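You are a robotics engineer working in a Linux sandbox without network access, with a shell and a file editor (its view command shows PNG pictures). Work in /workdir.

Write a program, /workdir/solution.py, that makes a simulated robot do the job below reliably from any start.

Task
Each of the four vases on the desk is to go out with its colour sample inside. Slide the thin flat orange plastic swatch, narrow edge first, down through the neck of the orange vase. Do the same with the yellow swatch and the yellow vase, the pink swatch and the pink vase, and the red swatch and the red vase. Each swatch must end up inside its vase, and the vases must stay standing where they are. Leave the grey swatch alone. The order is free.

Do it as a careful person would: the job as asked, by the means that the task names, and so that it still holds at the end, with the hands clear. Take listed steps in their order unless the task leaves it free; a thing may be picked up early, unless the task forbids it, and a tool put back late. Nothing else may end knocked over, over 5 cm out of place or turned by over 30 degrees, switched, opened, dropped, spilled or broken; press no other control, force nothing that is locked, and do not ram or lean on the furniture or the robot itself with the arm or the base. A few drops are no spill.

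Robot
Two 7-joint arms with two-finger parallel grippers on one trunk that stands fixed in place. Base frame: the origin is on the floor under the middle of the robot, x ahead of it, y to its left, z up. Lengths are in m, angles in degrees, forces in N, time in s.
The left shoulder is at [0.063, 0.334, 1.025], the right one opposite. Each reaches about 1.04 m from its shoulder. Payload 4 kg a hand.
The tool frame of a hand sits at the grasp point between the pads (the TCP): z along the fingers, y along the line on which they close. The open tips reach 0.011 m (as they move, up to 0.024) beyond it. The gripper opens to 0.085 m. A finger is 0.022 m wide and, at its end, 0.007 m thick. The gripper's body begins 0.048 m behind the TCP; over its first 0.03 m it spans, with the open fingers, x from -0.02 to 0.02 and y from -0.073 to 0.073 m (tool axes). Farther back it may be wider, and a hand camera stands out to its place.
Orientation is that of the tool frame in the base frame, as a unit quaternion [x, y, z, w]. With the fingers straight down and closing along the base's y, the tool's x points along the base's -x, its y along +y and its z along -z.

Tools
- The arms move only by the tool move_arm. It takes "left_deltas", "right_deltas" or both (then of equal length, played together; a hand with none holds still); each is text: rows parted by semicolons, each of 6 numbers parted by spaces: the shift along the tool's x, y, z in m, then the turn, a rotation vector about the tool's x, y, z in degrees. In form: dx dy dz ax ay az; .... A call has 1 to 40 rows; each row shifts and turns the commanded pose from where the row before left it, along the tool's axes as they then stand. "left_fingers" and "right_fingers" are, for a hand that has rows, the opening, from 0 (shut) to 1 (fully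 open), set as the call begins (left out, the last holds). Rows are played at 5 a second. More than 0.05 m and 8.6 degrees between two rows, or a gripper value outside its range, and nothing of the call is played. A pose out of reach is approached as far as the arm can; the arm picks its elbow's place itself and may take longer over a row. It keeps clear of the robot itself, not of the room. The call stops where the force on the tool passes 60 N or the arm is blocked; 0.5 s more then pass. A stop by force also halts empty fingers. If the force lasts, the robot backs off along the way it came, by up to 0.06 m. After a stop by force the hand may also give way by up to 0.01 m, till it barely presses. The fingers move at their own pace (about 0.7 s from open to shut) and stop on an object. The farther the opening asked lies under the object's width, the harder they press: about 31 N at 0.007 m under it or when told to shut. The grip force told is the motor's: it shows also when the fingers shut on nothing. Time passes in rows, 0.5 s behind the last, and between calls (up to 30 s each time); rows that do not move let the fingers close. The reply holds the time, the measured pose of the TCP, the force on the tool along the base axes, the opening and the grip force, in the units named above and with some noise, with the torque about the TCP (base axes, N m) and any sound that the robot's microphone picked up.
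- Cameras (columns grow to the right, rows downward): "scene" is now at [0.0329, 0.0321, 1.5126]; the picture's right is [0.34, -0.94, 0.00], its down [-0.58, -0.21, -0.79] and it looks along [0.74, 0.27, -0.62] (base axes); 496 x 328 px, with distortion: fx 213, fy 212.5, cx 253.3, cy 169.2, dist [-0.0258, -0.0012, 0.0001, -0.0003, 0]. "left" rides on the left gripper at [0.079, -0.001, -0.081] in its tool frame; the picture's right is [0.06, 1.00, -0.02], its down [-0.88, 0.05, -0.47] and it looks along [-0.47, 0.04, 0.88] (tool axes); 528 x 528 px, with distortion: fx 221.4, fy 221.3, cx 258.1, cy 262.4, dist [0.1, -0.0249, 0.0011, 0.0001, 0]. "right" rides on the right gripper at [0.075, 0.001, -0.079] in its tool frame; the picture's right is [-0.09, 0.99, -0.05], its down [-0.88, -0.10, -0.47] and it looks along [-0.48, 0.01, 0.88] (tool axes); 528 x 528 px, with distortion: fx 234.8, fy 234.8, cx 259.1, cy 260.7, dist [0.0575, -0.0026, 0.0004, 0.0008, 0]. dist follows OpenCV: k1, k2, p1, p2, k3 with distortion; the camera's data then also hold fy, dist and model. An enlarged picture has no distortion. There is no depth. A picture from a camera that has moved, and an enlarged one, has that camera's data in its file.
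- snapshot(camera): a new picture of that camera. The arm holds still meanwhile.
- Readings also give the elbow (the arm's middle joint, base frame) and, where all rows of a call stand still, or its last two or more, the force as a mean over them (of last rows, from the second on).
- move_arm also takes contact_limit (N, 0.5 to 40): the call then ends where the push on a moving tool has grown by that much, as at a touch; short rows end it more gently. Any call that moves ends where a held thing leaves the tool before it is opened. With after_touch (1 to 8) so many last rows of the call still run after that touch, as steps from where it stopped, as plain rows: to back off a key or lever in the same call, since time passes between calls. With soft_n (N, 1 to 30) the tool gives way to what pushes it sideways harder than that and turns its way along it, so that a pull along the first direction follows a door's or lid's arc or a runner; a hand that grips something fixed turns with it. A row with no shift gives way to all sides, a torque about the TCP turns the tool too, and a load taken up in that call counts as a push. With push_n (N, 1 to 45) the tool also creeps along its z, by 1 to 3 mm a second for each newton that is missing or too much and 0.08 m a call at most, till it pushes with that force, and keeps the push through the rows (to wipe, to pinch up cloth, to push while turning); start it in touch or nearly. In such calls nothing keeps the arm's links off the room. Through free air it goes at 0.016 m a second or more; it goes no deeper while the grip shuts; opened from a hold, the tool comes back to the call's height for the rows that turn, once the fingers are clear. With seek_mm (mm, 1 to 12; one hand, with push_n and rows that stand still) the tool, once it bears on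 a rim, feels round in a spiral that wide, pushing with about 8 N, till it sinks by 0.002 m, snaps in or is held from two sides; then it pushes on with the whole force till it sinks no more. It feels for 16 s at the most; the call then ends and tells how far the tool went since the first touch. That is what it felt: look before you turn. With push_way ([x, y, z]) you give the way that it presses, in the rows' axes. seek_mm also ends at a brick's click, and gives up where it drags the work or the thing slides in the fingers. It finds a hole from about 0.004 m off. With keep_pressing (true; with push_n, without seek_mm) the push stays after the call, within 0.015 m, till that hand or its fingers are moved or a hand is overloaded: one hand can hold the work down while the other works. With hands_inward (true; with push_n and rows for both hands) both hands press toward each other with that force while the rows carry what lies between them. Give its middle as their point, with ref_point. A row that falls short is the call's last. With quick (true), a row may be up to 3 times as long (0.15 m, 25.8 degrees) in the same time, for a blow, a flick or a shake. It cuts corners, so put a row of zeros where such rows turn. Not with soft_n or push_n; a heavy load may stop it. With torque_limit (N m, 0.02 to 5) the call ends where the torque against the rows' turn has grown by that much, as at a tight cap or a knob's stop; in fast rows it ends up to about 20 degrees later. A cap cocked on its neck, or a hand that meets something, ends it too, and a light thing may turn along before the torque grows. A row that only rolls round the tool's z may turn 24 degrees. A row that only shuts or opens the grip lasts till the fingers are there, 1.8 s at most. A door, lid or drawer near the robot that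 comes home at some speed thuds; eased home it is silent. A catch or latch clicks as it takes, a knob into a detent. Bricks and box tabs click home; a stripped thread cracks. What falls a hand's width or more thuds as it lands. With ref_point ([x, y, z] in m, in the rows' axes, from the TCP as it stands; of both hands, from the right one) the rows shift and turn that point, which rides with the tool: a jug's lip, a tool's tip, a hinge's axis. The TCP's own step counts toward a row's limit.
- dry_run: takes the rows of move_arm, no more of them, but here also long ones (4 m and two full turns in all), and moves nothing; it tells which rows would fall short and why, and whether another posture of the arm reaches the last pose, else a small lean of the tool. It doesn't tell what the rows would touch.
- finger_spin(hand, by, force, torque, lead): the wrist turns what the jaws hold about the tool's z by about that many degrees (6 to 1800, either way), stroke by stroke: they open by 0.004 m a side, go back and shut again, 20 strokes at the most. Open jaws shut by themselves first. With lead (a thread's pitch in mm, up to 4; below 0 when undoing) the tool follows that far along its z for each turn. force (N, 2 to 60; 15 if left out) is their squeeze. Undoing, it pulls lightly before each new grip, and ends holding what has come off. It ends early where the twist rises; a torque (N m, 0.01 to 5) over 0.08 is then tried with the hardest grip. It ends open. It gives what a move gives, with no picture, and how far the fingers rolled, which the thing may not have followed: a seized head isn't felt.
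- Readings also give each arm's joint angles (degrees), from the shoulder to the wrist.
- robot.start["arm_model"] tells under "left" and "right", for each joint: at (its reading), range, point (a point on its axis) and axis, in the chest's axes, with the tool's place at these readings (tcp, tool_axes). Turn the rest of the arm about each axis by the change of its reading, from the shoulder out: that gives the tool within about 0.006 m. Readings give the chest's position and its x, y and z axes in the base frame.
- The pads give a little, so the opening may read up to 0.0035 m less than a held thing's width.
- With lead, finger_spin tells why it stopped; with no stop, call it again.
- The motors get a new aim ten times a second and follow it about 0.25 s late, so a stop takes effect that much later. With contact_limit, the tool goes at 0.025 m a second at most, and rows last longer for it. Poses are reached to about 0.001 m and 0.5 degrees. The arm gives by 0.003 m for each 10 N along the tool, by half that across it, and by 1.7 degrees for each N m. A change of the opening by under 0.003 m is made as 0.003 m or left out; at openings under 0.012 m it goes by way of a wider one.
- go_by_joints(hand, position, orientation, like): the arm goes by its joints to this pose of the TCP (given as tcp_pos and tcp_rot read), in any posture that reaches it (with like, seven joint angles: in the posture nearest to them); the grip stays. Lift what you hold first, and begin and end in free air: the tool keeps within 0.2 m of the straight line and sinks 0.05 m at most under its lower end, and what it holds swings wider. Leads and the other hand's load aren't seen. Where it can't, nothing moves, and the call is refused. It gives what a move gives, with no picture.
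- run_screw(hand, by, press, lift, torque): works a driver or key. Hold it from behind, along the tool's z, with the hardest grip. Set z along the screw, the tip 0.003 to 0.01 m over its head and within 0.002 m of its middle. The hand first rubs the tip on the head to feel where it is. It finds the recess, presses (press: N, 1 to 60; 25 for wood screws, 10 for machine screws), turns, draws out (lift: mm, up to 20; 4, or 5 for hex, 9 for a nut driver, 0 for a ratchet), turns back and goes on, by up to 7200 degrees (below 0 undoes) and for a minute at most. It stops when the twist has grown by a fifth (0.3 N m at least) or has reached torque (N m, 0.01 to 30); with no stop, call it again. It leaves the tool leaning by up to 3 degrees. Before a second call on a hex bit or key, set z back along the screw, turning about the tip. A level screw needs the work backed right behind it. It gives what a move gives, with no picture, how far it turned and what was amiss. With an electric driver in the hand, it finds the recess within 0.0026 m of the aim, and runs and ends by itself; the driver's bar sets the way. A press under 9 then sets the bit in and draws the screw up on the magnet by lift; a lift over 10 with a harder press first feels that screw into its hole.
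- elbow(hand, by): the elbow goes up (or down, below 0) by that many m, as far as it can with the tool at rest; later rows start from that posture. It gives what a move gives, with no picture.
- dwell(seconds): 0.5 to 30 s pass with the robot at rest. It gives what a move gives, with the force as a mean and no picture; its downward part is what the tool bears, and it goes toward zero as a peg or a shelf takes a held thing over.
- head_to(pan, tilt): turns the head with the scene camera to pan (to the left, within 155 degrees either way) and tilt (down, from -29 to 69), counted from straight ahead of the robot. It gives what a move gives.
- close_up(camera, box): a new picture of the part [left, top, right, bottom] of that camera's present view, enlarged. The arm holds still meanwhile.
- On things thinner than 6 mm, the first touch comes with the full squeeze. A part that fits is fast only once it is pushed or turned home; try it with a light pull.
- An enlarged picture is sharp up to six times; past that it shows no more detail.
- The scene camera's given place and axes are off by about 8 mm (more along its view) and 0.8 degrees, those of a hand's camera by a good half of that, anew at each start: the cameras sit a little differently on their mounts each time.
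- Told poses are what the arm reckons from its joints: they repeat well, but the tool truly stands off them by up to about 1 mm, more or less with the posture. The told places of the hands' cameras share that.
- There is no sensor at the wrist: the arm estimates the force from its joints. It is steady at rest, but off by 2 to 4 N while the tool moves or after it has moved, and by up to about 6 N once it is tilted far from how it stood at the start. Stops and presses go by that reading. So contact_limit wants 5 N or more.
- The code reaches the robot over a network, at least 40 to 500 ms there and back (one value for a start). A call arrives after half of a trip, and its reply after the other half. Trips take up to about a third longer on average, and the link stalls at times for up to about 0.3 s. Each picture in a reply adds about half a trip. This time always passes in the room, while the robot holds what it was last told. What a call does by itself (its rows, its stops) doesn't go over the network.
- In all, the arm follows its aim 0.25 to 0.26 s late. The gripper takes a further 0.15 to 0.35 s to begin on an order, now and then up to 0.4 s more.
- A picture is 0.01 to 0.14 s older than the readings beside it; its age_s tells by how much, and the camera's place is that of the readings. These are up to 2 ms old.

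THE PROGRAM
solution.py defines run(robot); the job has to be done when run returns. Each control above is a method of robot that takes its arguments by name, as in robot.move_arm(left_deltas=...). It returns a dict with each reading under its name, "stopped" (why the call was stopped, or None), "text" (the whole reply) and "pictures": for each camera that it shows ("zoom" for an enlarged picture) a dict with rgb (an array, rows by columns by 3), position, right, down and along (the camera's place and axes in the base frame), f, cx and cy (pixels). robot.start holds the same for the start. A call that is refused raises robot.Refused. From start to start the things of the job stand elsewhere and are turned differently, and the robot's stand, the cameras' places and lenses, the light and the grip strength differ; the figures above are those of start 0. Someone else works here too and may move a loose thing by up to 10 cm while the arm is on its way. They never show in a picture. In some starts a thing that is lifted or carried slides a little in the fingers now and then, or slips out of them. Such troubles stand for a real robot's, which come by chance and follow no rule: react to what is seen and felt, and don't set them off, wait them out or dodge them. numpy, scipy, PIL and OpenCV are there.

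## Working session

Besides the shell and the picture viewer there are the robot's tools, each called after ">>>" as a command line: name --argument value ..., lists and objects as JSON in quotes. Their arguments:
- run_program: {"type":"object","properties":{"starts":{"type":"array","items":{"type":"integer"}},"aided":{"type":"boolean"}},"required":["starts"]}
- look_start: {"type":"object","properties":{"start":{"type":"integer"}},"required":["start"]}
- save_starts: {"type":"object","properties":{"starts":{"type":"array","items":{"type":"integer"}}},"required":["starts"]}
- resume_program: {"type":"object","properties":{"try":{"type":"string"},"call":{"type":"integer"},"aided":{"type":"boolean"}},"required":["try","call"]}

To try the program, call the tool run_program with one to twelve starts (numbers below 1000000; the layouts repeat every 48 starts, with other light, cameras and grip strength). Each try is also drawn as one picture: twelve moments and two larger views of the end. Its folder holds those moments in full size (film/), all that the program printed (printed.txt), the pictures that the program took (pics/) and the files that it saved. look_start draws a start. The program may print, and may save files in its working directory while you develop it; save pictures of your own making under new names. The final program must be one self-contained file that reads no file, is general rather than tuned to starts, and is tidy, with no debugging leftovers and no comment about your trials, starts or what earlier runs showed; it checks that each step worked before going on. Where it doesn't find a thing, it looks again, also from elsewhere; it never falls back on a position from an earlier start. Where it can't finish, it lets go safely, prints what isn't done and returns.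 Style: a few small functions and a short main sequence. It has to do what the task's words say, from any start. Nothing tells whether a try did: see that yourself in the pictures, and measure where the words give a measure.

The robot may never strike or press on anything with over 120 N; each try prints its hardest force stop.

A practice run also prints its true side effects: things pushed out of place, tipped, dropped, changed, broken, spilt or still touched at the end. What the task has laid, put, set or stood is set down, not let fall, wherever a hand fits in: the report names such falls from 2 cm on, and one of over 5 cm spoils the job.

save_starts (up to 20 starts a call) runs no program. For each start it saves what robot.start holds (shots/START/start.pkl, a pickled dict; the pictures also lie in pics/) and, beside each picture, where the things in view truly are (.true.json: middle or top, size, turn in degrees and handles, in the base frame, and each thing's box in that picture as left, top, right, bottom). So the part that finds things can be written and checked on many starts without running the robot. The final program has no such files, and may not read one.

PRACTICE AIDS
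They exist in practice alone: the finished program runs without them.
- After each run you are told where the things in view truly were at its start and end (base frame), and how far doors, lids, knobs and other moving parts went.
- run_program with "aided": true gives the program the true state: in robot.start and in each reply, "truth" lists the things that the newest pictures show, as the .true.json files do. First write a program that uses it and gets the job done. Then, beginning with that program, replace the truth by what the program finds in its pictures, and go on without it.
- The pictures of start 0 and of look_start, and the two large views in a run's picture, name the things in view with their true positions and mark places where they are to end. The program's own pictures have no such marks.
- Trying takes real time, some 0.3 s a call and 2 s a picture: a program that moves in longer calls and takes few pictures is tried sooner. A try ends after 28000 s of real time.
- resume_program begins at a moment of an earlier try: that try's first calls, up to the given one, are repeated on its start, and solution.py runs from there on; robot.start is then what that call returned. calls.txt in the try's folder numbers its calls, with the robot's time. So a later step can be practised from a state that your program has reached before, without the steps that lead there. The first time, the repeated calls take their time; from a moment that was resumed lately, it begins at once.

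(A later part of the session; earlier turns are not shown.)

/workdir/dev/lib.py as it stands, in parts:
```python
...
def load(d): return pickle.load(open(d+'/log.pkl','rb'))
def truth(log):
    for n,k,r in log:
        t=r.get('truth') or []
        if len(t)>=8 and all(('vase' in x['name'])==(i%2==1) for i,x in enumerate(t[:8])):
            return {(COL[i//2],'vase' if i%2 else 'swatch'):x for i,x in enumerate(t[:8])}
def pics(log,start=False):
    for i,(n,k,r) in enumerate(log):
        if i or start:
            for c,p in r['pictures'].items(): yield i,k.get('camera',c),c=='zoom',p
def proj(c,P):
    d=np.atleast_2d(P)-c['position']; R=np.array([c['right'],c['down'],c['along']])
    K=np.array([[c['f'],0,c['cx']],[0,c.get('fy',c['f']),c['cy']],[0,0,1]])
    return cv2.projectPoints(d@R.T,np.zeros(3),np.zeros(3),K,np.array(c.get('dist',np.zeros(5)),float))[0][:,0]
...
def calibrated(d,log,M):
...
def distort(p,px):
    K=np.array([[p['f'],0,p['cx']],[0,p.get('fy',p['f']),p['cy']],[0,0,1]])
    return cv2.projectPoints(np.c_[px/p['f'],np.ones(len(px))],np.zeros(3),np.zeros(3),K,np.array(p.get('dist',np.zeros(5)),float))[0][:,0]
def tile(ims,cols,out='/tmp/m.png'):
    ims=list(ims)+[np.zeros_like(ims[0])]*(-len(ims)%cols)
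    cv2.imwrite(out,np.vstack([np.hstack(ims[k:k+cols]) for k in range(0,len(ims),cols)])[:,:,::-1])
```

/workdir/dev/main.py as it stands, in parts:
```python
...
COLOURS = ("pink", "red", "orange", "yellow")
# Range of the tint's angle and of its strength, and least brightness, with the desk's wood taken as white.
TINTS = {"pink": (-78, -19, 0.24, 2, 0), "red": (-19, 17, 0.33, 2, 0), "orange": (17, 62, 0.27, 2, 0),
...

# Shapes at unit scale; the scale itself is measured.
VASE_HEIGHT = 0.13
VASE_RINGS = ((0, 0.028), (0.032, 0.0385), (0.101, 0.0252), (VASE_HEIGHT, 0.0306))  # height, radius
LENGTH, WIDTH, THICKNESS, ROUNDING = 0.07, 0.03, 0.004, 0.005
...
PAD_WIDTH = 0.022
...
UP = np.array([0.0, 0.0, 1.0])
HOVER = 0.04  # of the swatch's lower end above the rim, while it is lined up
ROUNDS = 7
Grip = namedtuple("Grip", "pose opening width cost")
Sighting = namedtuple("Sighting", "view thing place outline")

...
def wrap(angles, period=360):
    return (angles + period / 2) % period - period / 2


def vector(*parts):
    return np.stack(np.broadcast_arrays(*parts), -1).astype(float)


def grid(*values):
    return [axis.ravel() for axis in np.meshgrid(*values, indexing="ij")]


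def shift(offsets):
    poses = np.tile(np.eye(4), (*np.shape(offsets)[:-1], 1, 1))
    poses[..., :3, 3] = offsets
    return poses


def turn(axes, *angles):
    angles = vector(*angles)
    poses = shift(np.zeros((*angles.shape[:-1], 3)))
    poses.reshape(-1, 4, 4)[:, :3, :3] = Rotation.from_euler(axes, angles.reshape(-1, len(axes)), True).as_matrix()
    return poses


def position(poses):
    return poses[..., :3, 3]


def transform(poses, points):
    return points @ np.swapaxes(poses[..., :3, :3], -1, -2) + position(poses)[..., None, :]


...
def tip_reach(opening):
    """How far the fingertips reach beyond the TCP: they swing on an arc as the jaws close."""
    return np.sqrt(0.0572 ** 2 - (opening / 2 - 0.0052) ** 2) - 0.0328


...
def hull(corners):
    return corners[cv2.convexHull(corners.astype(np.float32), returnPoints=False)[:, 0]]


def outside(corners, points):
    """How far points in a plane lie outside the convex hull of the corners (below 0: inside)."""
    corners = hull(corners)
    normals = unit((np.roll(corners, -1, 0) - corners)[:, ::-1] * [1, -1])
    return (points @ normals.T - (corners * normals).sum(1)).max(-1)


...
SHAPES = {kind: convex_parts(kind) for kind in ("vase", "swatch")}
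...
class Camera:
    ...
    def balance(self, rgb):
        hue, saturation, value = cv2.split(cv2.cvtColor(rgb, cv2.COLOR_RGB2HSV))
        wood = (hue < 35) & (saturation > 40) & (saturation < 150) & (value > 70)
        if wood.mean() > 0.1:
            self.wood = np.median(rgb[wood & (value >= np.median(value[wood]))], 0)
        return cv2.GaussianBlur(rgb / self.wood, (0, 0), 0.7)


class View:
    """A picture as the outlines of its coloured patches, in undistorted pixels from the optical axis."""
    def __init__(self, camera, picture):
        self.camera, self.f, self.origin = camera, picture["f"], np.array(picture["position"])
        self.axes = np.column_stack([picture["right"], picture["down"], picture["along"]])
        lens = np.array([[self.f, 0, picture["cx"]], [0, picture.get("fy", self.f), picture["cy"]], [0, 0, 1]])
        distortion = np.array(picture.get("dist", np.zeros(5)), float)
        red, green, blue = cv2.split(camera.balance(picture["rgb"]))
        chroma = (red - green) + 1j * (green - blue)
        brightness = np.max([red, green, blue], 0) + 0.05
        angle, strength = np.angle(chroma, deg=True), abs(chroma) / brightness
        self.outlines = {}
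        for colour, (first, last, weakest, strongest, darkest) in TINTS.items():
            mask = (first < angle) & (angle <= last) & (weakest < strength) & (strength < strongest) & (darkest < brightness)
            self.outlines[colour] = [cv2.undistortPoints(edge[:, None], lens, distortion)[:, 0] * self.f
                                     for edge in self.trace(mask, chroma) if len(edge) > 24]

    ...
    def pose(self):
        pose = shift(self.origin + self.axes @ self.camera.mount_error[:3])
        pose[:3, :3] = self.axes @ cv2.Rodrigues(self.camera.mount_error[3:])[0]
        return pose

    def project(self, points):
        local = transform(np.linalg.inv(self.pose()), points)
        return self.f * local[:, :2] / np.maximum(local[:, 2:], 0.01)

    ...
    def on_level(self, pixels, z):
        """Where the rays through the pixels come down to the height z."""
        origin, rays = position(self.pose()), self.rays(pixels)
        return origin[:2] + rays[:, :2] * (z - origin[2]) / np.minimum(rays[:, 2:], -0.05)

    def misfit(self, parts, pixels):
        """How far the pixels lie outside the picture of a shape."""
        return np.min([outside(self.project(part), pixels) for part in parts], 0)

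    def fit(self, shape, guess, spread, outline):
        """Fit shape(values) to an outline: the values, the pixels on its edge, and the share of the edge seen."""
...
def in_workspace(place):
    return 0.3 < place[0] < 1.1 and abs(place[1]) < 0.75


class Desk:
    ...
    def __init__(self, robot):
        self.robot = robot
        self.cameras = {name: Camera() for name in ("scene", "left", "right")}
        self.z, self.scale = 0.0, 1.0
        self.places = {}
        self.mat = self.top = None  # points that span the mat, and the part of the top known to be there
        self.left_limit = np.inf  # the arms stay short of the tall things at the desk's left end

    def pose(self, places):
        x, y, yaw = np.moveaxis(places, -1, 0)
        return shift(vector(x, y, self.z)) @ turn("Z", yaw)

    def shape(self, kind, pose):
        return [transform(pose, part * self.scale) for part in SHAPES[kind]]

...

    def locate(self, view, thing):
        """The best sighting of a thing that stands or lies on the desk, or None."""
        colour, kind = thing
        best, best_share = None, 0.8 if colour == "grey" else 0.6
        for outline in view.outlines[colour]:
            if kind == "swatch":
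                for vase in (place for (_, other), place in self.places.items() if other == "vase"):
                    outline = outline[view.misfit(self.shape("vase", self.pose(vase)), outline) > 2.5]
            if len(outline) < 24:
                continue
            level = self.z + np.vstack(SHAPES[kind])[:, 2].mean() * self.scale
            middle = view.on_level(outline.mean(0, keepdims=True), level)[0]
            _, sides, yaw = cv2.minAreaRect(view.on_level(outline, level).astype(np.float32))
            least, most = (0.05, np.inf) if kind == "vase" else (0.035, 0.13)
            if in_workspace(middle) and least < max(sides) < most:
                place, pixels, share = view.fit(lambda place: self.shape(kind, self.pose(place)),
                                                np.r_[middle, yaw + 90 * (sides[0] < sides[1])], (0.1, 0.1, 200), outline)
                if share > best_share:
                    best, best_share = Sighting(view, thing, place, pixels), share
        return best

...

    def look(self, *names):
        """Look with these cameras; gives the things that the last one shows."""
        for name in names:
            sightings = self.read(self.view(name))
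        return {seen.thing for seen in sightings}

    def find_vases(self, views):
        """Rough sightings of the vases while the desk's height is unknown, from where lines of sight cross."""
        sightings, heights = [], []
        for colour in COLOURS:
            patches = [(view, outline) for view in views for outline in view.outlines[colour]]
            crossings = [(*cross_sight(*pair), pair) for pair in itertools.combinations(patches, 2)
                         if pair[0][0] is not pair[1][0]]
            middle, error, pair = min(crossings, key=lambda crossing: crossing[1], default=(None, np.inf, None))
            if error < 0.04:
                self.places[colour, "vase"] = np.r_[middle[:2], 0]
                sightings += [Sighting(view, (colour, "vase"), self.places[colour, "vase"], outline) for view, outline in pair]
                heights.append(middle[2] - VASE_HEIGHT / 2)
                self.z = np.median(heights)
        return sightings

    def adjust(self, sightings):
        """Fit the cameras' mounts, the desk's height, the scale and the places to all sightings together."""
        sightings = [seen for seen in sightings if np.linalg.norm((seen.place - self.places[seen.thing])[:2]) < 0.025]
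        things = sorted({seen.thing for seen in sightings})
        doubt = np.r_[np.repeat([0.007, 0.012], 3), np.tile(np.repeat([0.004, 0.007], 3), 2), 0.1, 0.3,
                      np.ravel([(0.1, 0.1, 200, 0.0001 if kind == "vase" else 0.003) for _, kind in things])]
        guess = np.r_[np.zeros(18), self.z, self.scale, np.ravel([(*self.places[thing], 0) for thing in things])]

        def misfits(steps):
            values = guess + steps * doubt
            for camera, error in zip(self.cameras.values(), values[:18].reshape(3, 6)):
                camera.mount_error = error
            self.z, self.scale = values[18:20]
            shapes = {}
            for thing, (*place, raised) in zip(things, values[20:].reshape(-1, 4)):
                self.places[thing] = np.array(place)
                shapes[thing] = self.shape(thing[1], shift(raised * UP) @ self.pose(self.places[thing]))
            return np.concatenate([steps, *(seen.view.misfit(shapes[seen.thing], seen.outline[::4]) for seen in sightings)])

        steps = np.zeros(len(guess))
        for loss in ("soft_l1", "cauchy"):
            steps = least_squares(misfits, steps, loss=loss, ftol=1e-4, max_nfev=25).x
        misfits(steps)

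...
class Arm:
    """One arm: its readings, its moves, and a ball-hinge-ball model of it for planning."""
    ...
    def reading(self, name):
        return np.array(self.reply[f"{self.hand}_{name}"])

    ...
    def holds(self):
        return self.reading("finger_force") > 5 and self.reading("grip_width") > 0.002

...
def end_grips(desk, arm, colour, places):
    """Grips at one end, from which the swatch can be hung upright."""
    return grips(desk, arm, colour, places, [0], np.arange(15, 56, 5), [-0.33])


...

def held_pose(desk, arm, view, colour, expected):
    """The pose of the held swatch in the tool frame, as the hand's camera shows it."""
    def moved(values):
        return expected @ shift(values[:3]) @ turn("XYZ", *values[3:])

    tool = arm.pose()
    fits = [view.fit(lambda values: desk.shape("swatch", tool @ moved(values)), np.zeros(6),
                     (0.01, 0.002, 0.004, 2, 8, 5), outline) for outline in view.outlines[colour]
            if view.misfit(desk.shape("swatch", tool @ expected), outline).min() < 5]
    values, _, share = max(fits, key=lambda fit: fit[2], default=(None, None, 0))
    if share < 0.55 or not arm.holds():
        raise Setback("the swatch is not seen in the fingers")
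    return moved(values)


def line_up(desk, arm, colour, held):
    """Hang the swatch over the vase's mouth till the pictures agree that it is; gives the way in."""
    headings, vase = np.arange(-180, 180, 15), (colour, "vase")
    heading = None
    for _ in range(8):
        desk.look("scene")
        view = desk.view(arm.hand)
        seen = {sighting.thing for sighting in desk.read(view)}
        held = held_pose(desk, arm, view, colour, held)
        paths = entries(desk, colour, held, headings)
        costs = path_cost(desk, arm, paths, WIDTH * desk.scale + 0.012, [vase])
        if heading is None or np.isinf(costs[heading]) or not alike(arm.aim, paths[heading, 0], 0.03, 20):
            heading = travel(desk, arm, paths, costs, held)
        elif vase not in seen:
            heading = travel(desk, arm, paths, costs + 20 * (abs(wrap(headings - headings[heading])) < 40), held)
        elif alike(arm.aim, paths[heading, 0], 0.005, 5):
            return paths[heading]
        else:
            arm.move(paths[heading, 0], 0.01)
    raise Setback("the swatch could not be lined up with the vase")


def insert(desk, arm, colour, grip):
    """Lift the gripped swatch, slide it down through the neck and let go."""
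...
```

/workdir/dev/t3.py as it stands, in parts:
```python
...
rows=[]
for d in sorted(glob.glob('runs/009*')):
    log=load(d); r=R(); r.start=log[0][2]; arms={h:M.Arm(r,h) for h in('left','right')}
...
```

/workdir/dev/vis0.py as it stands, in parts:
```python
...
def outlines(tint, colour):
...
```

View /tmp/m.png

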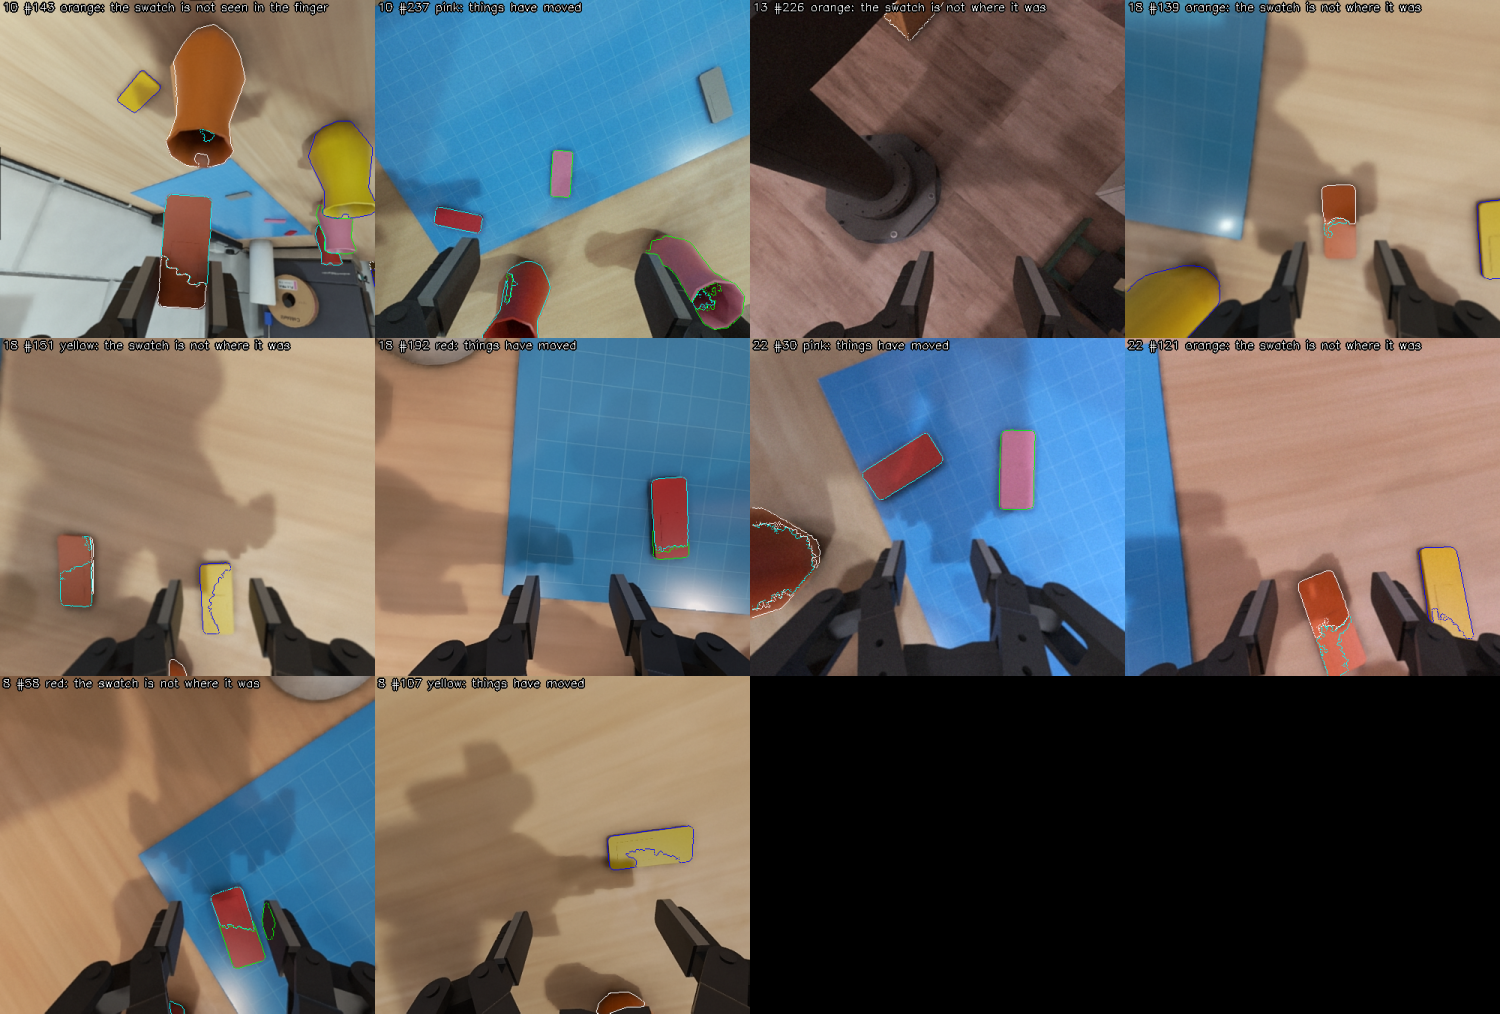

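```bash
cd /workdir && cat > dev/t6.py <<'E'
import sys; sys.path.insert(0,'dev')
from lib import *
import main as M
rng=np.random.default_rng(0)
A=np.full((800,750,3),255,np.uint8); B=A.copy()
def put(im,px):
    v=px.max(1)+.05; u=(px[:,0]-px[:,1])/v; w=(px[:,1]-px[:,2])/v
    im[np.clip(500-w*650,0,799).astype(int),np.clip(130+u*650,0,749).astype(int)]=px/px.max(1,keepdims=True)*[230,190,145]
for d in sorted(glob.glob('runs/009*')):
    log=load(d); desk=calibrated(d,log,M)
    for i,cam,zoom,p in pics(log):
        if zoom: continue
        img=desk.cameras[cam].balance(p['rgb']); T=log[i][2]['truth']
        v=M.View.__new__(M.View); v.camera=desk.cameras[cam]; v.f=p['f']; v.origin=np.array(p['position']); v.axes=np.column_stack([p['right'],p['down'],p['along']])
        def mask(kind,t,s):
            m=np.zeros(img.shape[:2],np.uint8); c=np.array(t['centre'])
            if (c-v.origin)@p['along']>.45*np.linalg.norm(c-v.origin):
                for part in M.SHAPES[kind]:
                    q=v.project(M.transform(desk.pose(np.r_[c[:2],t['yaw']]),part*desk.scale*[s,s,1.05])).clip(-420,420)
                    cv2.fillConvexPoly(m,distort(p,M.hull(q)).round().astype(np.int32),1)
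            return m>0
        S=[t for t in T if 'swatch' in t['name']]
        if not S or any(t['centre'][2]>desk.z+.01 for t in S): continue
        occ=(img.max(2)<.42)|np.any([mask('vase',dict(centre=[*q[:2],desk.z+.06],yaw=0),1.25) for k,q in desk.places.items() if k[1]=='vase'],0)
        near=np.any([mask('swatch',t,1.5) for t in S],0)
        for t in S:
            for im,m in((A,mask('swatch',t,.6)&~occ),(B,mask('swatch',t,3)&~occ&~near)):
                px=img[m]; put(im,px[rng.permutation(len(px))[:120]])
for im in(A,B):
    for s in(.1,.2,.3,.4): cv2.circle(im,(130,500),int(s*650),(90,90,90))
    for a in(-80,-60,-40,-20,0,20,40,60,80,100,120): e=(int(130+300*np.cos(np.radians(a))),int(500-290*np.sin(np.radians(a)))); cv2.line(im,(130,500),e,(150,150,150)); cv2.putText(im,str(a),e,0,.45,(0,0,0))
tile([A,B],2)
E
OMP_NUM_THREADS=2 python3 dev/t6.py 2>&1 | tail -5
```

```text
(no output)
```

View /tmp/m.png

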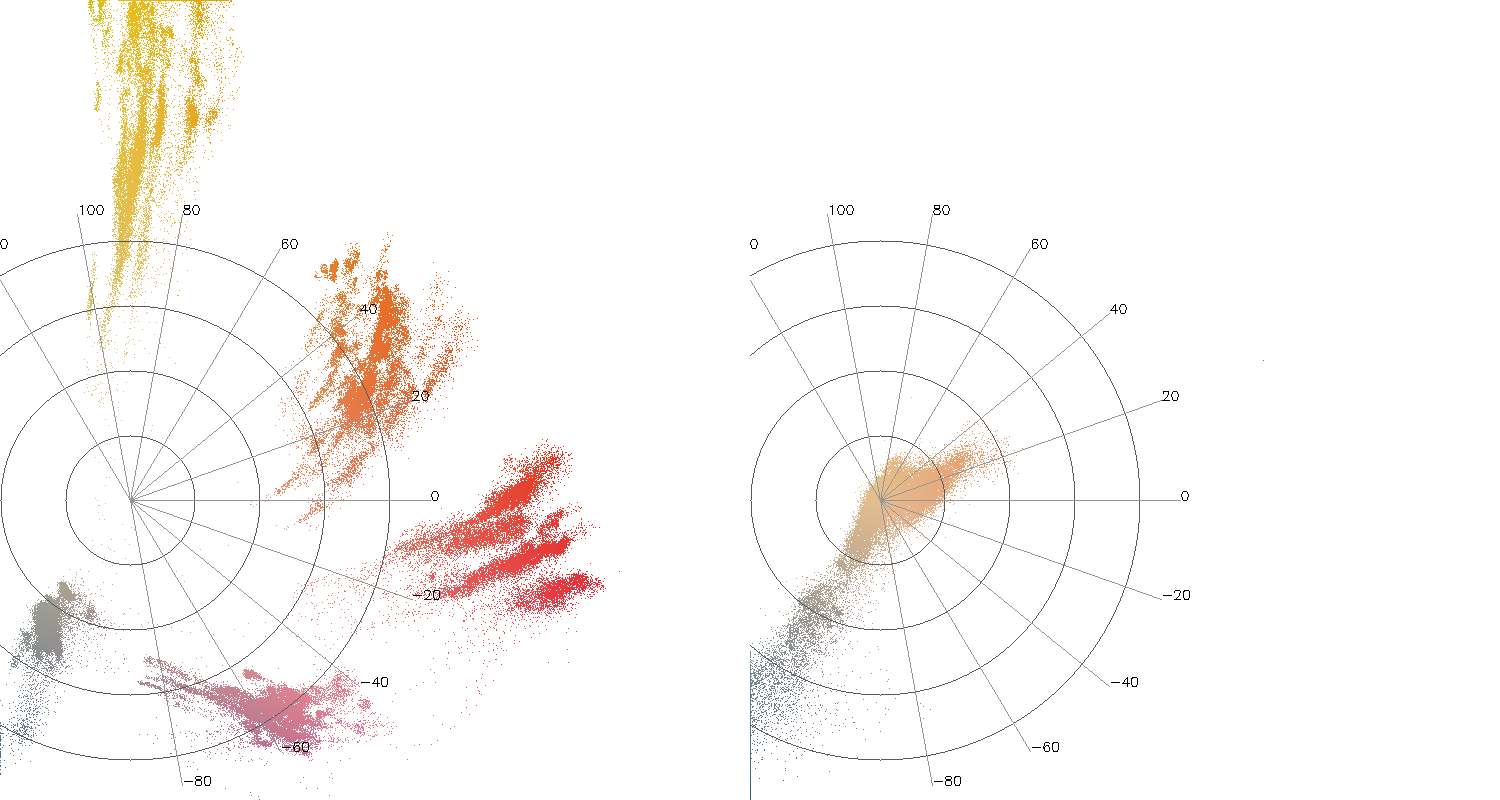

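```bash
cd /workdir && cat > dev/t7.py <<'E'
import pickle,numpy as np,cv2
O=pickle.load(open('/tmp/px.pkl','rb'))
TINTS = {"pink": ((0.02, -0.2), (0.2, -0.16), (0.42, -0.17), (0.45, -0.45), (0.05, -0.5)),
         "red": ((0.28, -0.1), (0.65, 0.17), (1, 0.2), (1, -0.3), (0.5, -0.26), (0.28, -0.18)),
         "orange": ((0.19, -0.08), (0.3, -0.08), (0.65, 0.15), (0.8, 0.2), (0.35, 0.7), (0.21, 0.25)),
         "yellow": ((-0.12, 0.12), (0, 0.14), (0.12, 0.28), (0.33, 0.7), (0.1, 1), (-0.15, 1))}
ims=[]
X=lambda u:np.clip(110+np.array(u)*560,0,699).astype(int); Y=lambda w:np.clip(480-np.array(w)*500,0,749).astype(int)
for kinds in(('vase',),('held',)):
    im=np.full((750,700,3),255,np.uint8)
    for d,i,cam,kind,y,px in O:
        if kind in kinds:
            px=px[::3] if kind=='vase' else px
            v=px.max(1)+.05; im[Y((px[:,1]-px[:,2])/v),X((px[:,0]-px[:,1])/v)]=px/px.max(1,keepdims=True)*[230,190,145]
    for P in TINTS.values(): P=np.array(P); cv2.polylines(im,[np.c_[X(P[:,0]),Y(P[:,1])].astype(np.int32)],True,(0,0,0))
    for t in np.arange(-.4,.9,.2): cv2.putText(im,f'{t:.1f}',(0,int(Y(t))+4),0,.4,(0,0,0)); cv2.putText(im,f'{t:.1f}',(int(X(t))-10,745),0,.4,(0,0,0))
    ims.append(im)
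cv2.imwrite('/tmp/m.png',np.hstack(ims)[:,:,::-1])
E
python3 dev/t7.py
```

```text
(no output)
```

View /tmp/m.png

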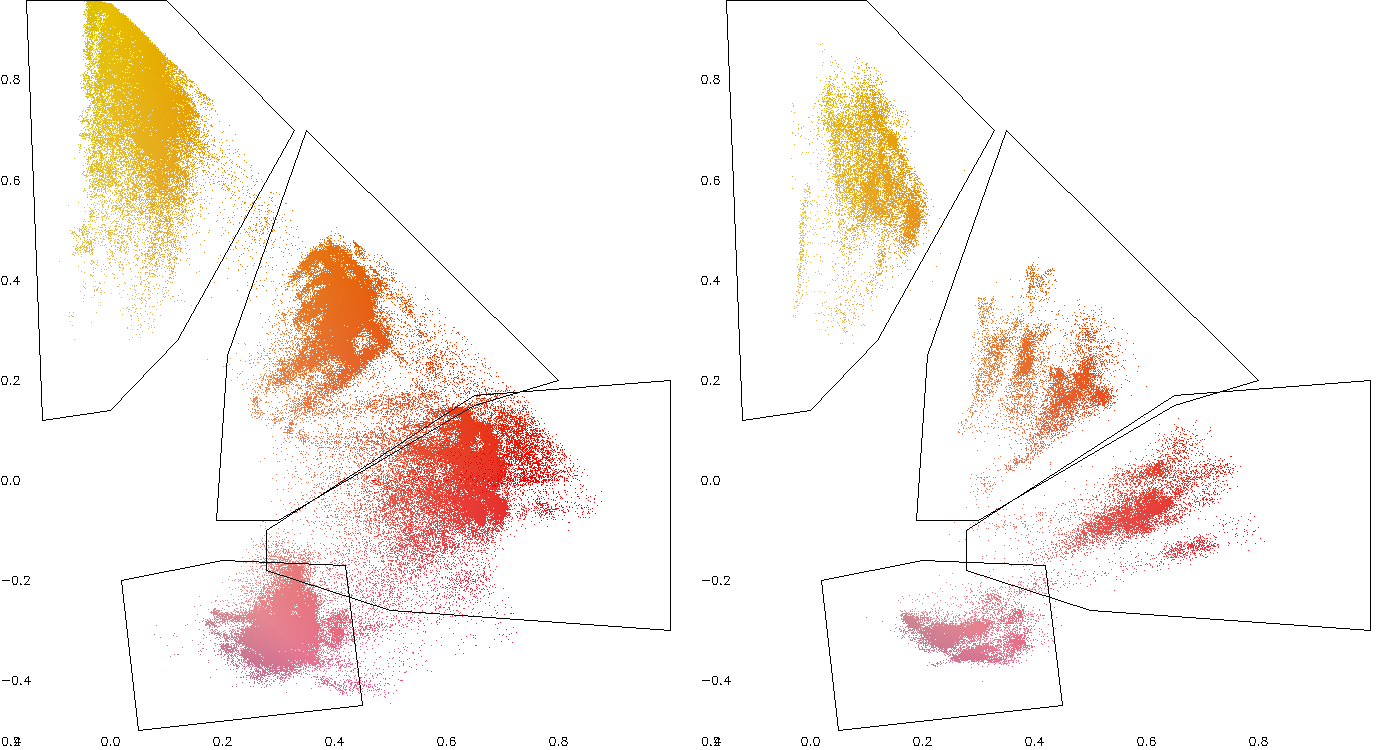

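```bash
cd /workdir && cat > dev/pinches.py <<'E'
"""One entry per pinch: skew, tilt, pad corner height over the swatch's foot, offset, width, and what followed."""
import sys,re; sys.path.insert(0,'dev')
from lib import *
import main as M
class R: pass
for d in sorted(glob.glob(f'runs/{sys.argv[1]}*')):
    log=load(d); r=R(); r.start=log[0][2]; arms={h:M.Arm(r,h) for h in('left','right')}; out=[]; T=[]; holding={h:False for h in arms}
    for i,(n,k,rep) in enumerate(log):
        if n=='snapshot': T=rep.get('truth') or T
        if 'left_tcp_pos' not in rep or not i: continue
        for h,a in arms.items():
            w0=a.reading('grip_width'); a.reply=rep; P=a.pose(); f=k.get(h+'_fingers')
            S=[t for t in T if 'swatch' in t['name'] and np.linalg.norm(M.position(P)-t['centre'])<.06]
            if f is not None and f*.085<w0-.01 and S and (a.holds() or M.position(P)[2]-S[0]['foot_top_z'][0]<.03):
                t=min(S,key=lambda t:np.linalg.norm(M.position(P)-t['centre'])); w=float(a.reading('grip_width'))
                C=M.transform(P,M.vector([-.011,.011],0,M.tip_reach(w))); c=C[C[:,2].argmin()]
                u=np.array([np.cos(np.radians(t['yaw'])),np.sin(np.radians(t['yaw'])),0]); skew=np.degrees(np.arcsin(min(1,abs(u@P[:3,1]))))
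                out.append(f"\n  #{i} s{skew:.0f} t{np.degrees(np.arccos(-P[2,2])):.0f} h{(c[2]-t['foot_top_z'][0])*1e3:.1f} o{abs((c-t['centre'])@u)/t['size'][0]:.2f} w{(w-t['size'][1 if skew<70 else 0])*1e3:+.0f}"[0 if len(out)%4==0 else 1:]+('' if a.holds() else ' MISS'))
            elif holding[h] and not a.holds() and f is None and out: out[-1]+=f' LOST+{i}'
            holding[h]=bool(a.holds())
    print(d[-7:],''.join(out))
E
python3 dev/pinches.py 009 | cut -c1-200
```

```text
_start0 
  #36 s1 t25 h-1.4 o0.35 w-0  #86 s0 t15 h-1.0 o0.37 w-0 LOST+92  #123 s90 t25 h1.2 o0.01 w-0 LOST+128  #147 s0 t20 h-0.7 o0.35 w-0
  #197 s0 t15 h-0.4 o0.25 w-0  #223 s0 t25 h-1.5 o0.36 w-0  #264 s18 t50 h1.2 o0.02 w+3  #290 s0 t30 h0.6 o0.33 w-0
  #319 s0 t15 h-1.0 o0.36 w-0  #347 s1 t25 h-1.5 o0.37 w-0  #388 s1 t30 h0.5 o0.33 w-0
start10 
  #36 s1 t20 h0.5 o0.32 w+0  #64 s36 t20 h1.4 o0.28 w+6  #90 s0 t20 h0.3 o0.33 w+0  #119 s0 t25 h0.6 o0.34 w+0
  #168 s18 t15 h0.2 o0.28 w+4  #194 s0 t25 h0.6 o0.34 w+0  #255 s0 t20 h0.4 o0.34 w+0  #284 s1 t25 h0.5 o0.36 w+0
  #321 s0 t25 h0.7 o0.35 w+0  #374 s0 t20 h0.4 o0.31 w+0  #402 s0 t20 h0.2 o0.34 w+0  #431 s1 t25 h0.5 o0.34 w+0
  #468 s0 t25 h0.6 o0.33 w+0
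start13 
  #36 s0 t25 h0.7 o0.32 w+1  #64 s0 t20 h0.7 o0.32 w+1 LOST+91  #114 s1 t25 h1.5 o0.32 w+1  #142 s0 t30 h2.0 o0.33 w+1
  #185 s0 t25 h0.5 o0.34 w+1 LOST+189  #209 s0 t30 h1.1 o0.32 w+1 LOST+213  #245 s0 t30 h0.4 o0.32 w+1  #273 s1 t30 h0.8 o0.32 w+1 LOST+274
  #295 s0 t25 h1.7 o0.31 w+1
start18 
  #36 s18 t30 h2.3 o0.29 w+0  #62 s1 t25 h0.0 o0.35 w+0  #90 s18 t30 h1.2 o0.30 w+1  #116 s0 t20 h0.3 o0.34 w+0
  #170 s0 t25 h0.1 o0.34 w+0  #223 s1 t20 h0.7 o0.29 w+0  #249 s0 t15 h0.7 o0.31 w+0  #278 s0 t25 h0.2 o0.33 w+0
  #306 s35 t40 h4.2 o0.31 w-8 MISS  #337 s18 t30 h0.7 o0.29 w+1  #363 s1 t25 h0.3 o0.34 w+0
start22 
  #48 s0 t20 h-0.1 o0.28 w+0  #74 s0 t15 h-0.6 o0.35 w+0  #144 s89 t35 h-0.2 o0.01 w-0  #170 s1 t30 h-0.1 o0.33 w+0
  #198 s1 t15 h-0.1 o0.34 w+0  #227 s1 t20 h-0.2 o0.33 w+0  #260 s0 t30 h-0.4 o0.33 w+0  #288 s0 t15 h-0.6 o0.35 w+0
  #317 s18 t35 h0.3 o0.30 w+3  #343 s0 t30 h-0.0 o0.35 w+0  #371 s35 t30 h1.1 o0.29 w+8  #397 s1 t30 h-0.1 o0.34 w+0
start28 
  #36 s89 t35 h0.2 o0.01 w+0  #62 s0 t15 h0.7 o0.32 w+0  #90 s34 t30 h1.6 o0.31 w+3  #116 s0 t30 h-0.2 o0.33 w-0
  #145 s90 t30 h1.2 o0.01 w+0  #171 s0 t30 h1.1 o0.34 w-0  #199 s0 t15 h0.9 o0.33 w+0  #228 s0 t15 h0.5 o0.31 w-0
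  #256 s0 t30 h-0.2 o0.33 w-0  #285 s0 t30 h0.8 o0.33 w-0  #313 s1 t20 h0.8 o0.29 w+0  #339 s0 t15 h0.9 o0.34 w+0
  #368 s0 t15 h0.6 o0.32 w-0  #396 s0 t30 h-0.1 o0.33 w-0  #425 s1 t30 h0.6 o0.35 w-0  #453 s0 t15 h0.8 o0.33 w-0
_start3 
  #36 s0 t20 h0.2 o0.33 w-0  #64 s35 t30 h2.2 o0.31 w+2  #90 s0 t20 h0.5 o0.34 w-0 LOST+96  #115 s0 t45 h0.7 o0.32 w-0
  #143 s0 t40 h0.6 o0.33 w-0  #172 s0 t20 h0.5 o0.34 w-0  #219 s0 t40 h0.6 o0.32 w-0  #247 s0 t35 h0.2 o0.33 w-0
  #276 s1 t20 h0.1 o0.34 w-0  #304 s1 t25 h0.5 o0.26 w-0  #330 s18 t35 h1.9 o0.31 w+1  #356 s0 t25 h0.5 o0.34 w-0 LOST+357
  #376 s0 t40 h0.8 o0.32 w-0  #404 s0 t35 h0.2 o0.32 w-0 LOST+405
_start8 
  #36 s0 t30 h0.6 o0.33 w+0  #77 s0 t30 h-0.1 o0.34 w-0  #126 s0 t30 h0.6 o0.32 w-0  #167 s90 t30 h0.3 o0.00 w-0
  #193 s0 t30 h0.3 o0.32 w-0  #222 s0 t30 h0.4 o0.34 w-0  #263 s0 t30 h0.3 o0.32 w-0
```

```bash
cd /workdir && cat > dev/losses.py <<'E'
import sys,re; sys.path.insert(0,'dev')
from lib import *
for d in sorted(glob.glob(f'runs/{sys.argv[1]}*')):
    log=load(d); prev=None
    for i,(n,k,r) in enumerate(log):
        if 'left_tcp_pos' not in r: continue
        for h in('left','right'):
            if prev and prev[h+'_finger_force']>5 and r[h+'_finger_force']<5 and h+'_fingers' not in k:
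                T=next((x[2]['truth'] for x in log[i:] if x[0]=='snapshot' and 'truth' in x[2]),[])
                S=sorted((t for t in T if 'swatch' in t['name']),key=lambda t:np.linalg.norm(np.array(t['centre'][:2])-r[h+'_tcp_pos'][:2]))[:1]
                print(d[-7:],i,n,np.round(prev[h+'_tcp_pos'],2),np.round(r[h+'_tcp_pos'],2),(r['stopped'] or '')[-75:-45],[l[:50] for l in r['text'].split('\n') if 'sound' in l or 'heard' in l],[(t['centre'],t['tilt']) for t in S])
        prev=r
E
python3 dev/losses.py 009 | cut -c1-220
```

```text
_start0 92 move_arm [0.72 0.55 1.09] [0.74 0.55 0.97] ): the held thing left the too ['heard: thud'] [([0.748, 0.548, 0.803], 0)]
_start0 128 move_arm [ 0.86 -0.34  0.83] [ 0.86 -0.34  0.83] ): the held thing left the too [] [([0.857, -0.339, 0.8], 0)]
start13 91 go_by_joints [0.67 0.25 1.  ] [0.68 0.37 0.99] ): the held thing left the too ['heard: thud'] [([0.736, 0.454, 0.728], 180)]
start13 189 move_arm [0.83 0.23 0.93] [0.83 0.23 1.  ] ): the held thing left the too ['heard: thud'] [([0.854, 0.229, 0.731], 0)]
start13 213 go_by_joints [0.73 0.43 0.93] [0.69 0.34 0.93] ): the held thing left the too ['heard: thud'] [([0.593, 0.362, 0.728], 0)]
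start13 274 move_arm [0.58 0.34 0.75] [0.58 0.34 0.89] ): the held thing left the too [] [([0.586, 0.366, 0.728], 0)]
_start3 96 move_arm [0.78 0.52 1.05] [0.81 0.53 0.91] ): the held thing left the too ['heard: thud'] [([0.816, 0.522, 0.776], 0)]
_start3 357 move_arm [0.86 0.52 0.8 ] [0.85 0.52 0.9 ] ): the held thing left the too [] [([0.866, 0.518, 0.776], 0)]
_start3 405 move_arm [ 0.85 -0.31  0.8 ] [ 0.83 -0.31  0.91] ): the held thing left the too [] [([0.834, -0.289, 0.773], 0)]
```

```bash
cd /workdir && cp dev/main.py dev/main_v1.py && python3 - <<'E'
s=open('dev/main.py').read()
def between(a,b,new):
    global s
    i=s.index(a); j=s.index(b,i); s=s[:i]+new+s[j:]
between("# Range of the tint's angle","\n# Shapes at unit scale",'''# Where the colours lie in the plane of (red - green, green - blue) / brightness, with the desk's wood as white.
TINTS = {"pink": ((0.06, -0.2), (0.2, -0.12), (0.4, -0.14), (0.5, -0.45), (0.08, -0.5)),
         "red": ((0.3, -0.07), (0.65, 0.2), (1, 0.2), (1, -0.3), (0.5, -0.27), (0.3, -0.19)),
         "orange": ((0.19, -0.08), (0.31, -0.08), (0.75, 0.19), (0.35, 0.7), (0.22, 0.25)),
         "yellow": ((-0.12, 0.12), (0, 0.14), (0.12, 0.28), (0.33, 0.7), (0.1, 1), (-0.15, 1)),
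         "grey": ((-0.04, -0.13), (-0.16, -0.08), (-0.22, -0.3), (-0.04, -0.32)),
         "blue": ((-0.35, -0.15), (-0.12, -0.38), (-0.25, -0.8), (-0.75, -0.3))}
LEAST_BRIGHTNESS = {"grey": 0.4, "blue": 0.8}
''')
between("        chroma = (red - green) + 1j","            self.outlines[colour] =",'''        brightness = np.max([red, green, blue], 0) + 0.05
        chroma = (red - green) + 1j * (green - blue)
        tints = vector(chroma.real, chroma.imag) / brightness[..., None]
        self.outlines = {}
        for colour, corners in TINTS.items():
            mask = (outside(np.array(corners), tints) < 0) & (brightness > LEAST_BRIGHTNESS.get(colour, 0))
''')
s=s.replace('''"view thing place outline")''','''"view thing place outline share")''')
s=s.replace('''self.places[colour, "vase"], outline) for view, outline in pair]''','''self.places[colour, "vase"], outline, 1)
                              for view, outline in pair]''')
s=s.replace('''        self.places = {}
''','''        self.places = {}
        self.inserted = set()  # colours whose swatch left the fingers in its vase's mouth
''')
between("    def locate(self, view, thing):","    def look(self",'''    def trust(self, thing, place):
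        """What speaks for a thing being at this place, on the scale of a seen share of its edge."""
        if not in_workspace(place) or any(other != thing and other[1] == thing[1] and apart(place, there) < 0.02
                                          for other, there in self.places.items()):
            return -np.inf
        if thing in self.places:
            return np.interp(apart(place, self.places[thing]), (0.01, 0.03, 0.12, 0.2), (0.3, 0, 0, -0.3))
        return 0 if self.top is None or outside(self.top, place[:2]) < 0.1 else -0.3

    def locate(self, view, thing):
        """The best sighting of a thing that stands or lies on the desk, or None."""
        colour, kind = thing
        best, best_score = None, 0.8 if colour == "grey" else 0.65
        for outline in view.outlines[colour]:
            if kind == "swatch":
                for vase in (place for (_, other), place in self.places.items() if other == "vase"):
                    outline = outline[view.misfit(self.shape("vase", self.pose(vase)), outline) > 2.5]
            if len(outline) < 24:
                continue
            level = self.z + np.vstack(SHAPES[kind])[:, 2].mean() * self.scale
            middle = view.on_level(outline.mean(0, keepdims=True), level)[0]
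            _, sides, yaw = cv2.minAreaRect(view.on_level(outline, level).astype(np.float32))
            least, most = (0.05, np.inf) if kind == "vase" else (0.035, 0.13)
            if not (in_workspace(middle) and least < max(sides) < most):
                continue
            guesses = [np.r_[middle, yaw + 90 * (sides[0] < sides[1])]]
            if thing in self.places and apart(middle, self.places[thing]) < max(sides):
                guesses.insert(0, self.places[thing])
            for guess in guesses:
                place, pixels, share = view.fit(lambda at: self.shape(kind, self.pose(at)), guess, (0.1, 0.1, 200), outline)
                if share + self.trust(thing, place) > best_score:
                    best, best_score = Sighting(view, thing, place, pixels, share), share + self.trust(thing, place)
                if len(pixels) > 0.8 * len(outline):
                    break
        return best

    def read(self, view):
        """Sight all things in a view, and take over each place that differs by more than the view may err."""
        things = [(colour, "vase") for colour in COLOURS]
        if view.camera is not self.cameras["scene"]:
            things += sorted(((colour, "swatch") for colour in (*COLOURS, "grey")),
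                             key=lambda thing: (thing not in self.places, thing[0] in self.inserted))
        sightings = []
        for seen in filter(None, (self.locate(view, thing) for thing in things)):
            change = wrap(seen.place - self.places.get(seen.thing, 0), 180) * [1, 1, 0.0005 * (seen.thing[1] == "swatch")]
            distance = np.linalg.norm(position(self.pose(seen.place)) - view.origin)
            if np.linalg.norm(change) > 0.012 * distance ** 2 + 0.008 * (1 - seen.share):
                self.places[seen.thing] = seen.place
            sightings.append(seen)
        return sightings

''')
s=s.replace('''def vector(*parts):''','''def apart(place, other):
    return np.linalg.norm(place[..., :2] - other[..., :2], axis=-1)


def vector(*parts):''')
s=s.replace("np.linalg.norm((seen.place - self.places[seen.thing])[:2]) < 0.025]","seen.share > 0.65 and apart(seen.place, self.places[seen.thing]) < 0.025]")
between("def held_pose(","def line_up(",'''def held_pose(desk, arm, view, colour, taken):
    """The held swatch's pose in the tool frame: as it was taken, but slid and turned as the hand's camera shows."""
    def moved(along, across, pitch, yaw):
        return taken @ shift(pivot) @ turn("YZ", pitch, yaw) @ shift([along, across, 0] - pivot)

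    tool, pivot = arm.pose(), vector(END * LENGTH * desk.scale, 0, 0)
    half = arm.reading("grip_width") / 2
    pads = [transform(tool, vector(*grid((-PAD_WIDTH / 2, PAD_WIDTH / 2), (side * half, side * (half + 0.01)),
                                         (-0.03, tip_reach(2 * half))))) for side in (-1, 1)]
    outline = np.vstack([np.empty((0, 2)), *view.outlines[colour]])
    outline = outline[(view.misfit(pads, outline) > 5) & (view.misfit(desk.shape("swatch", tool @ taken), outline) < 30)]
    values, _, share = view.fit(lambda values: desk.shape("swatch", tool @ moved(*values)), np.zeros(4),
                                (0.005, 0.002, 3, 3), outline)
    held_pose.last = values, share
    return moved(*values * [1, 0, 1, 1]) if share > 0.35 else taken


''')
s=s.replace('HOVER = 0.04 ','END = -0.33  # where a swatch is pinched for its vase: a share of its length, from its middle\nHOVER = 0.04 ')
s=s.replace("np.arange(15, 56, 5), [-0.33])","np.arange(15, 56, 5), [END])")
open('dev/main.py','w').write(s)
E
cat > dev/replay.py <<'E'
"""Re-reads all pictures of recorded runs and compares with the truth."""
import sys,time; sys.path.insert(0,'dev')
from lib import *
import main as M
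np.set_printoptions(suppress=True, linewidth=200, precision=1)
class R: pass
for d in sys.argv[1:]:
    log=load(d); desk=calibrated(d,log,M); r=R(); r.start=log[0][2]; arms={h:M.Arm(r,h) for h in('left','right')}
    known={}; bad=[]; errs={'vase':[],'swatch':[]}; miss=[]; H=[]; taken={}; t0=time.time(); n=0; hov=[]
    v0=[t for t in log[0][2]['truth'] if 'vase' in t['name']][0]
    for i,(name,k,rep) in enumerate(log):
        if i and 'left_tcp_pos' in rep:
            for h,a in arms.items():
                was=a.holds(); a.reply=rep
                if a.holds() and not was:
                    P=a.pose(); c=min((t for t in desk.places if t[1]=='swatch'),key=lambda t:M.apart(desk.places[t],M.position(P)))
                    pl=desk.places.pop(c); taken[h]=c[0],np.linalg.inv(P)@desk.pose(np.r_[pl[:2],np.degrees(np.arctan2(P[1,0],P[0,0]))])
                    low=M.transform(P,M.vector([-.011,.011],0,M.tip_reach(.03*desk.scale)))[:,2].min(); taken[h]=taken[h][0],taken[h][1]@M.shift([0,0,low-desk.z])
        if name not in('snapshot','close_up') or (name=='close_up' and n%2 and 0): continue
        cam=k['camera']; p=list(rep['pictures'].values())[0]; v=M.View(desk.cameras[cam],p); S=desk.read(v); n+=1
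        T=[t for j in range(max(0,i-1),min(len(log),i+2)) for t in log[j][2].get('truth') or []]
        for s in S:
            e=min([M.apart(desk.places[s.thing],np.array(t['centre'])) for t in T if s.thing[1] in t['name']],default=1)
            if e>.02 and s.thing in known and M.apart(known[s.thing],s.place)<.01: continue
            known[s.thing]=s.place
            if e>.006: bad.append(f"{i}{cam[0]}:{s.thing[0][0]}{s.thing[1][0]} {e*1e3:.0f}mm {s.share:.2f}")
            else: errs[s.thing[1]].append(e*1e3)
        if cam!='scene':
            a=arms[cam]; P=a.pose()
            if a.holds() and M.position(P)[2]>desk.z+.1:
                M.held_pose(desk,a,v,*taken[cam]); val,sh=M.held_pose.last; H.append([*val*[1e3,1e3,1,1],sh*10])
                if P[2,0]<0: hov.append(next((f'{s.share*10:.0f}' for s in S if s.thing==(taken[cam][0],'vase')),'-')+('s' if (taken[cam][0],'vase') in last else ''))
            for t in rep['truth']:
                if 'swatch' in t['name'] and not a.holds() and t['centre'][2]<desk.z+.01 and M.apart(M.position(P),np.array(t['centre']))<.08 and not any(M.apart(s.place,np.array(t['centre']))<.01 for s in S): miss.append(i)
        last={s.thing for s in S}
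    H=np.array(H)
    print(d[-7:],'z',round((desk.z-v0['foot_top_z'][0])*1e3,1),'s/view',round((time.time()-t0)/n,2),{k:np.percentile(e,[50,95]) for k,e in errs.items()},'miss',miss[:8],'bad',len(bad),bad[:6])
    if len(H): print('   held',*np.percentile(H,[5,50,95],0),' '.join(hov[:30]))
E
rm -f runs/*/desk.pkl; export OMP_NUM_THREADS=1; python3 dev/replay.py runs/009_start{0,10,13,18} > /tmp/o1 2>&1 & python3 dev/replay.py runs/009_start{22,28,3,8} > /tmp/o2 2>&1; wait; cat /tmp/o1 /tmp/o2 | cut -c1-330 | tail -30
```

```text
_start0 z 0.3 s/view 0.31 {'vase': array([2.6, 2.9]), 'swatch': array([2. , 3.8])} miss [] bad 37 ['7l:gs 238mm 0.96', '42l:rv 7mm 0.80', '42l:rs 8mm 0.89', '44s:rv 7mm 0.90', '45l:rv 14mm 0.46', '45l:rs 8mm 0.66']
   held [-0.4 -0.7 -2.8 -0.7  6.4] [ 0.1 -0.2 -2.2 -0.3  6.8] [1.2 0.1 5.3 0.2 6.9] 6s 6s 4s 6s - 5s - 6s 7s -s 6s -s 6s -s
start10 z 1.2 s/view 0.29 {'vase': array([1.4, 2.4]), 'swatch': array([1. , 3.3])} miss [] bad 17 ['7l:gs 190mm 0.85', '128r:rv 17mm 0.44', '134r:pv 20mm 0.60', '137r:rv 18mm 0.56', '143r:rv 14mm 0.55', '153s:rv 14mm 0.92']
   held [-0.4 -0.3 -1.1 -4.6  5.2] [0.1 0.  0.7 0.3 6.3] [0.7 0.6 1.6 0.7 6.4] 4s -s -s -s 5s 4s 10s 5 5 5 5 5 5 5 4s -s -s 5 5 5 5 5 5 5 4s -s -s 4 5s 5
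start13 z 1.9 s/view 0.26 {'vase': array([0.9, 1.4]), 'swatch': array([1.8, 3.4])} miss [] bad 8 ['7l:gs 247mm 0.87', '148r:ps 8mm 0.80', '157r:ps 8mm 1.00', '160r:pv 13mm 0.50', '160r:ps 8mm 0.74', '167r:gs 9mm 0.91']
   held [-0.1 -0.8 -3.2 -0.7  6.3] [1.2 0.  0.8 0.1 6.4] [8.  1.  6.  0.9 7.2] - - - - - - - 6s 7s 6s 5s 6s 7s 9s
start18 z 0.7 s/view 0.26 {'vase': array([0.7, 1. ]), 'swatch': array([0.6, 1.6])} miss [] bad 1 ['7l:gs 217mm 0.87']
   held [-0.3 -0.6  0.5 -2.2  6.2] [ 0.3 -0.5  2.4  0.2  6.3] [0.5 1.8 5.5 0.4 6.5] 
start22 z 0.5 s/view 0.34 {'vase': array([1. , 1.9]), 'swatch': array([1.6, 3.1])} miss [] bad 64 ['7l:gs 241mm 0.94', '30l:ps 7mm 1.03', '64l:pv 6mm 0.62', '67s:pv 6mm 0.97', '76s:pv 6mm 0.95', '77l:pv 6mm 0.76']
   held [-0.6 -1.1 -0.7 -0.2  6.3] [ 0.5 -0.5  0.6  0.2  6.7] [0.9 0.1 2.9 0.8 6.8] -s - - - - - -
start28 z 1.2 s/view 0.37 {'vase': array([1. , 2.7]), 'swatch': array([1.1, 2.4])} miss [419] bad 7 ['7l:gs 184mm 0.88', '218l:rs 7mm 0.69', '231l:rs 7mm 0.65', '242l:rs 7mm 0.68', '358l:rs 7mm 0.62', '371l:rs 7mm 0.57']
   held [-0.3 -1.5 -1.2  0.3  5.3] [ 0.2 -0.8 -0.1  0.5  6.7] [ 0.8 -0.   2.1  0.8  7. ] 
_start3 z -1.5 s/view 0.28 {'vase': array([0.8, 2.5]), 'swatch': array([1.3, 2.7])} miss [] bad 1 ['7l:gs 220mm 0.90']
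   held [ 0.1 -0.6  0.4 -0.4  6.7] [ 0.5 -0.1  3.2 -0.1  6.9] [0.8 0.4 6.9 0.4 7.2] 
_start8 z 1.1 s/view 0.33 {'vase': array([1.7, 2.8]), 'swatch': array([1.5, 2.2])} miss [] bad 16 ['7l:gs 175mm 0.82', '83r:ps 9mm 0.73', '86r:rv 13mm 0.91', '88s:rv 13mm 0.80', '89r:ps 9mm 0.79', '91s:rv 13mm 0.77']
   held [ -0.5  -1.1 -26.   -0.7   2.2] [0.6 0.4 1.4 0.  6.4] [1.4 4.5 2.2 1.9 6.6] 6s 7s 8s 9s 9s 5 5s 9s
```

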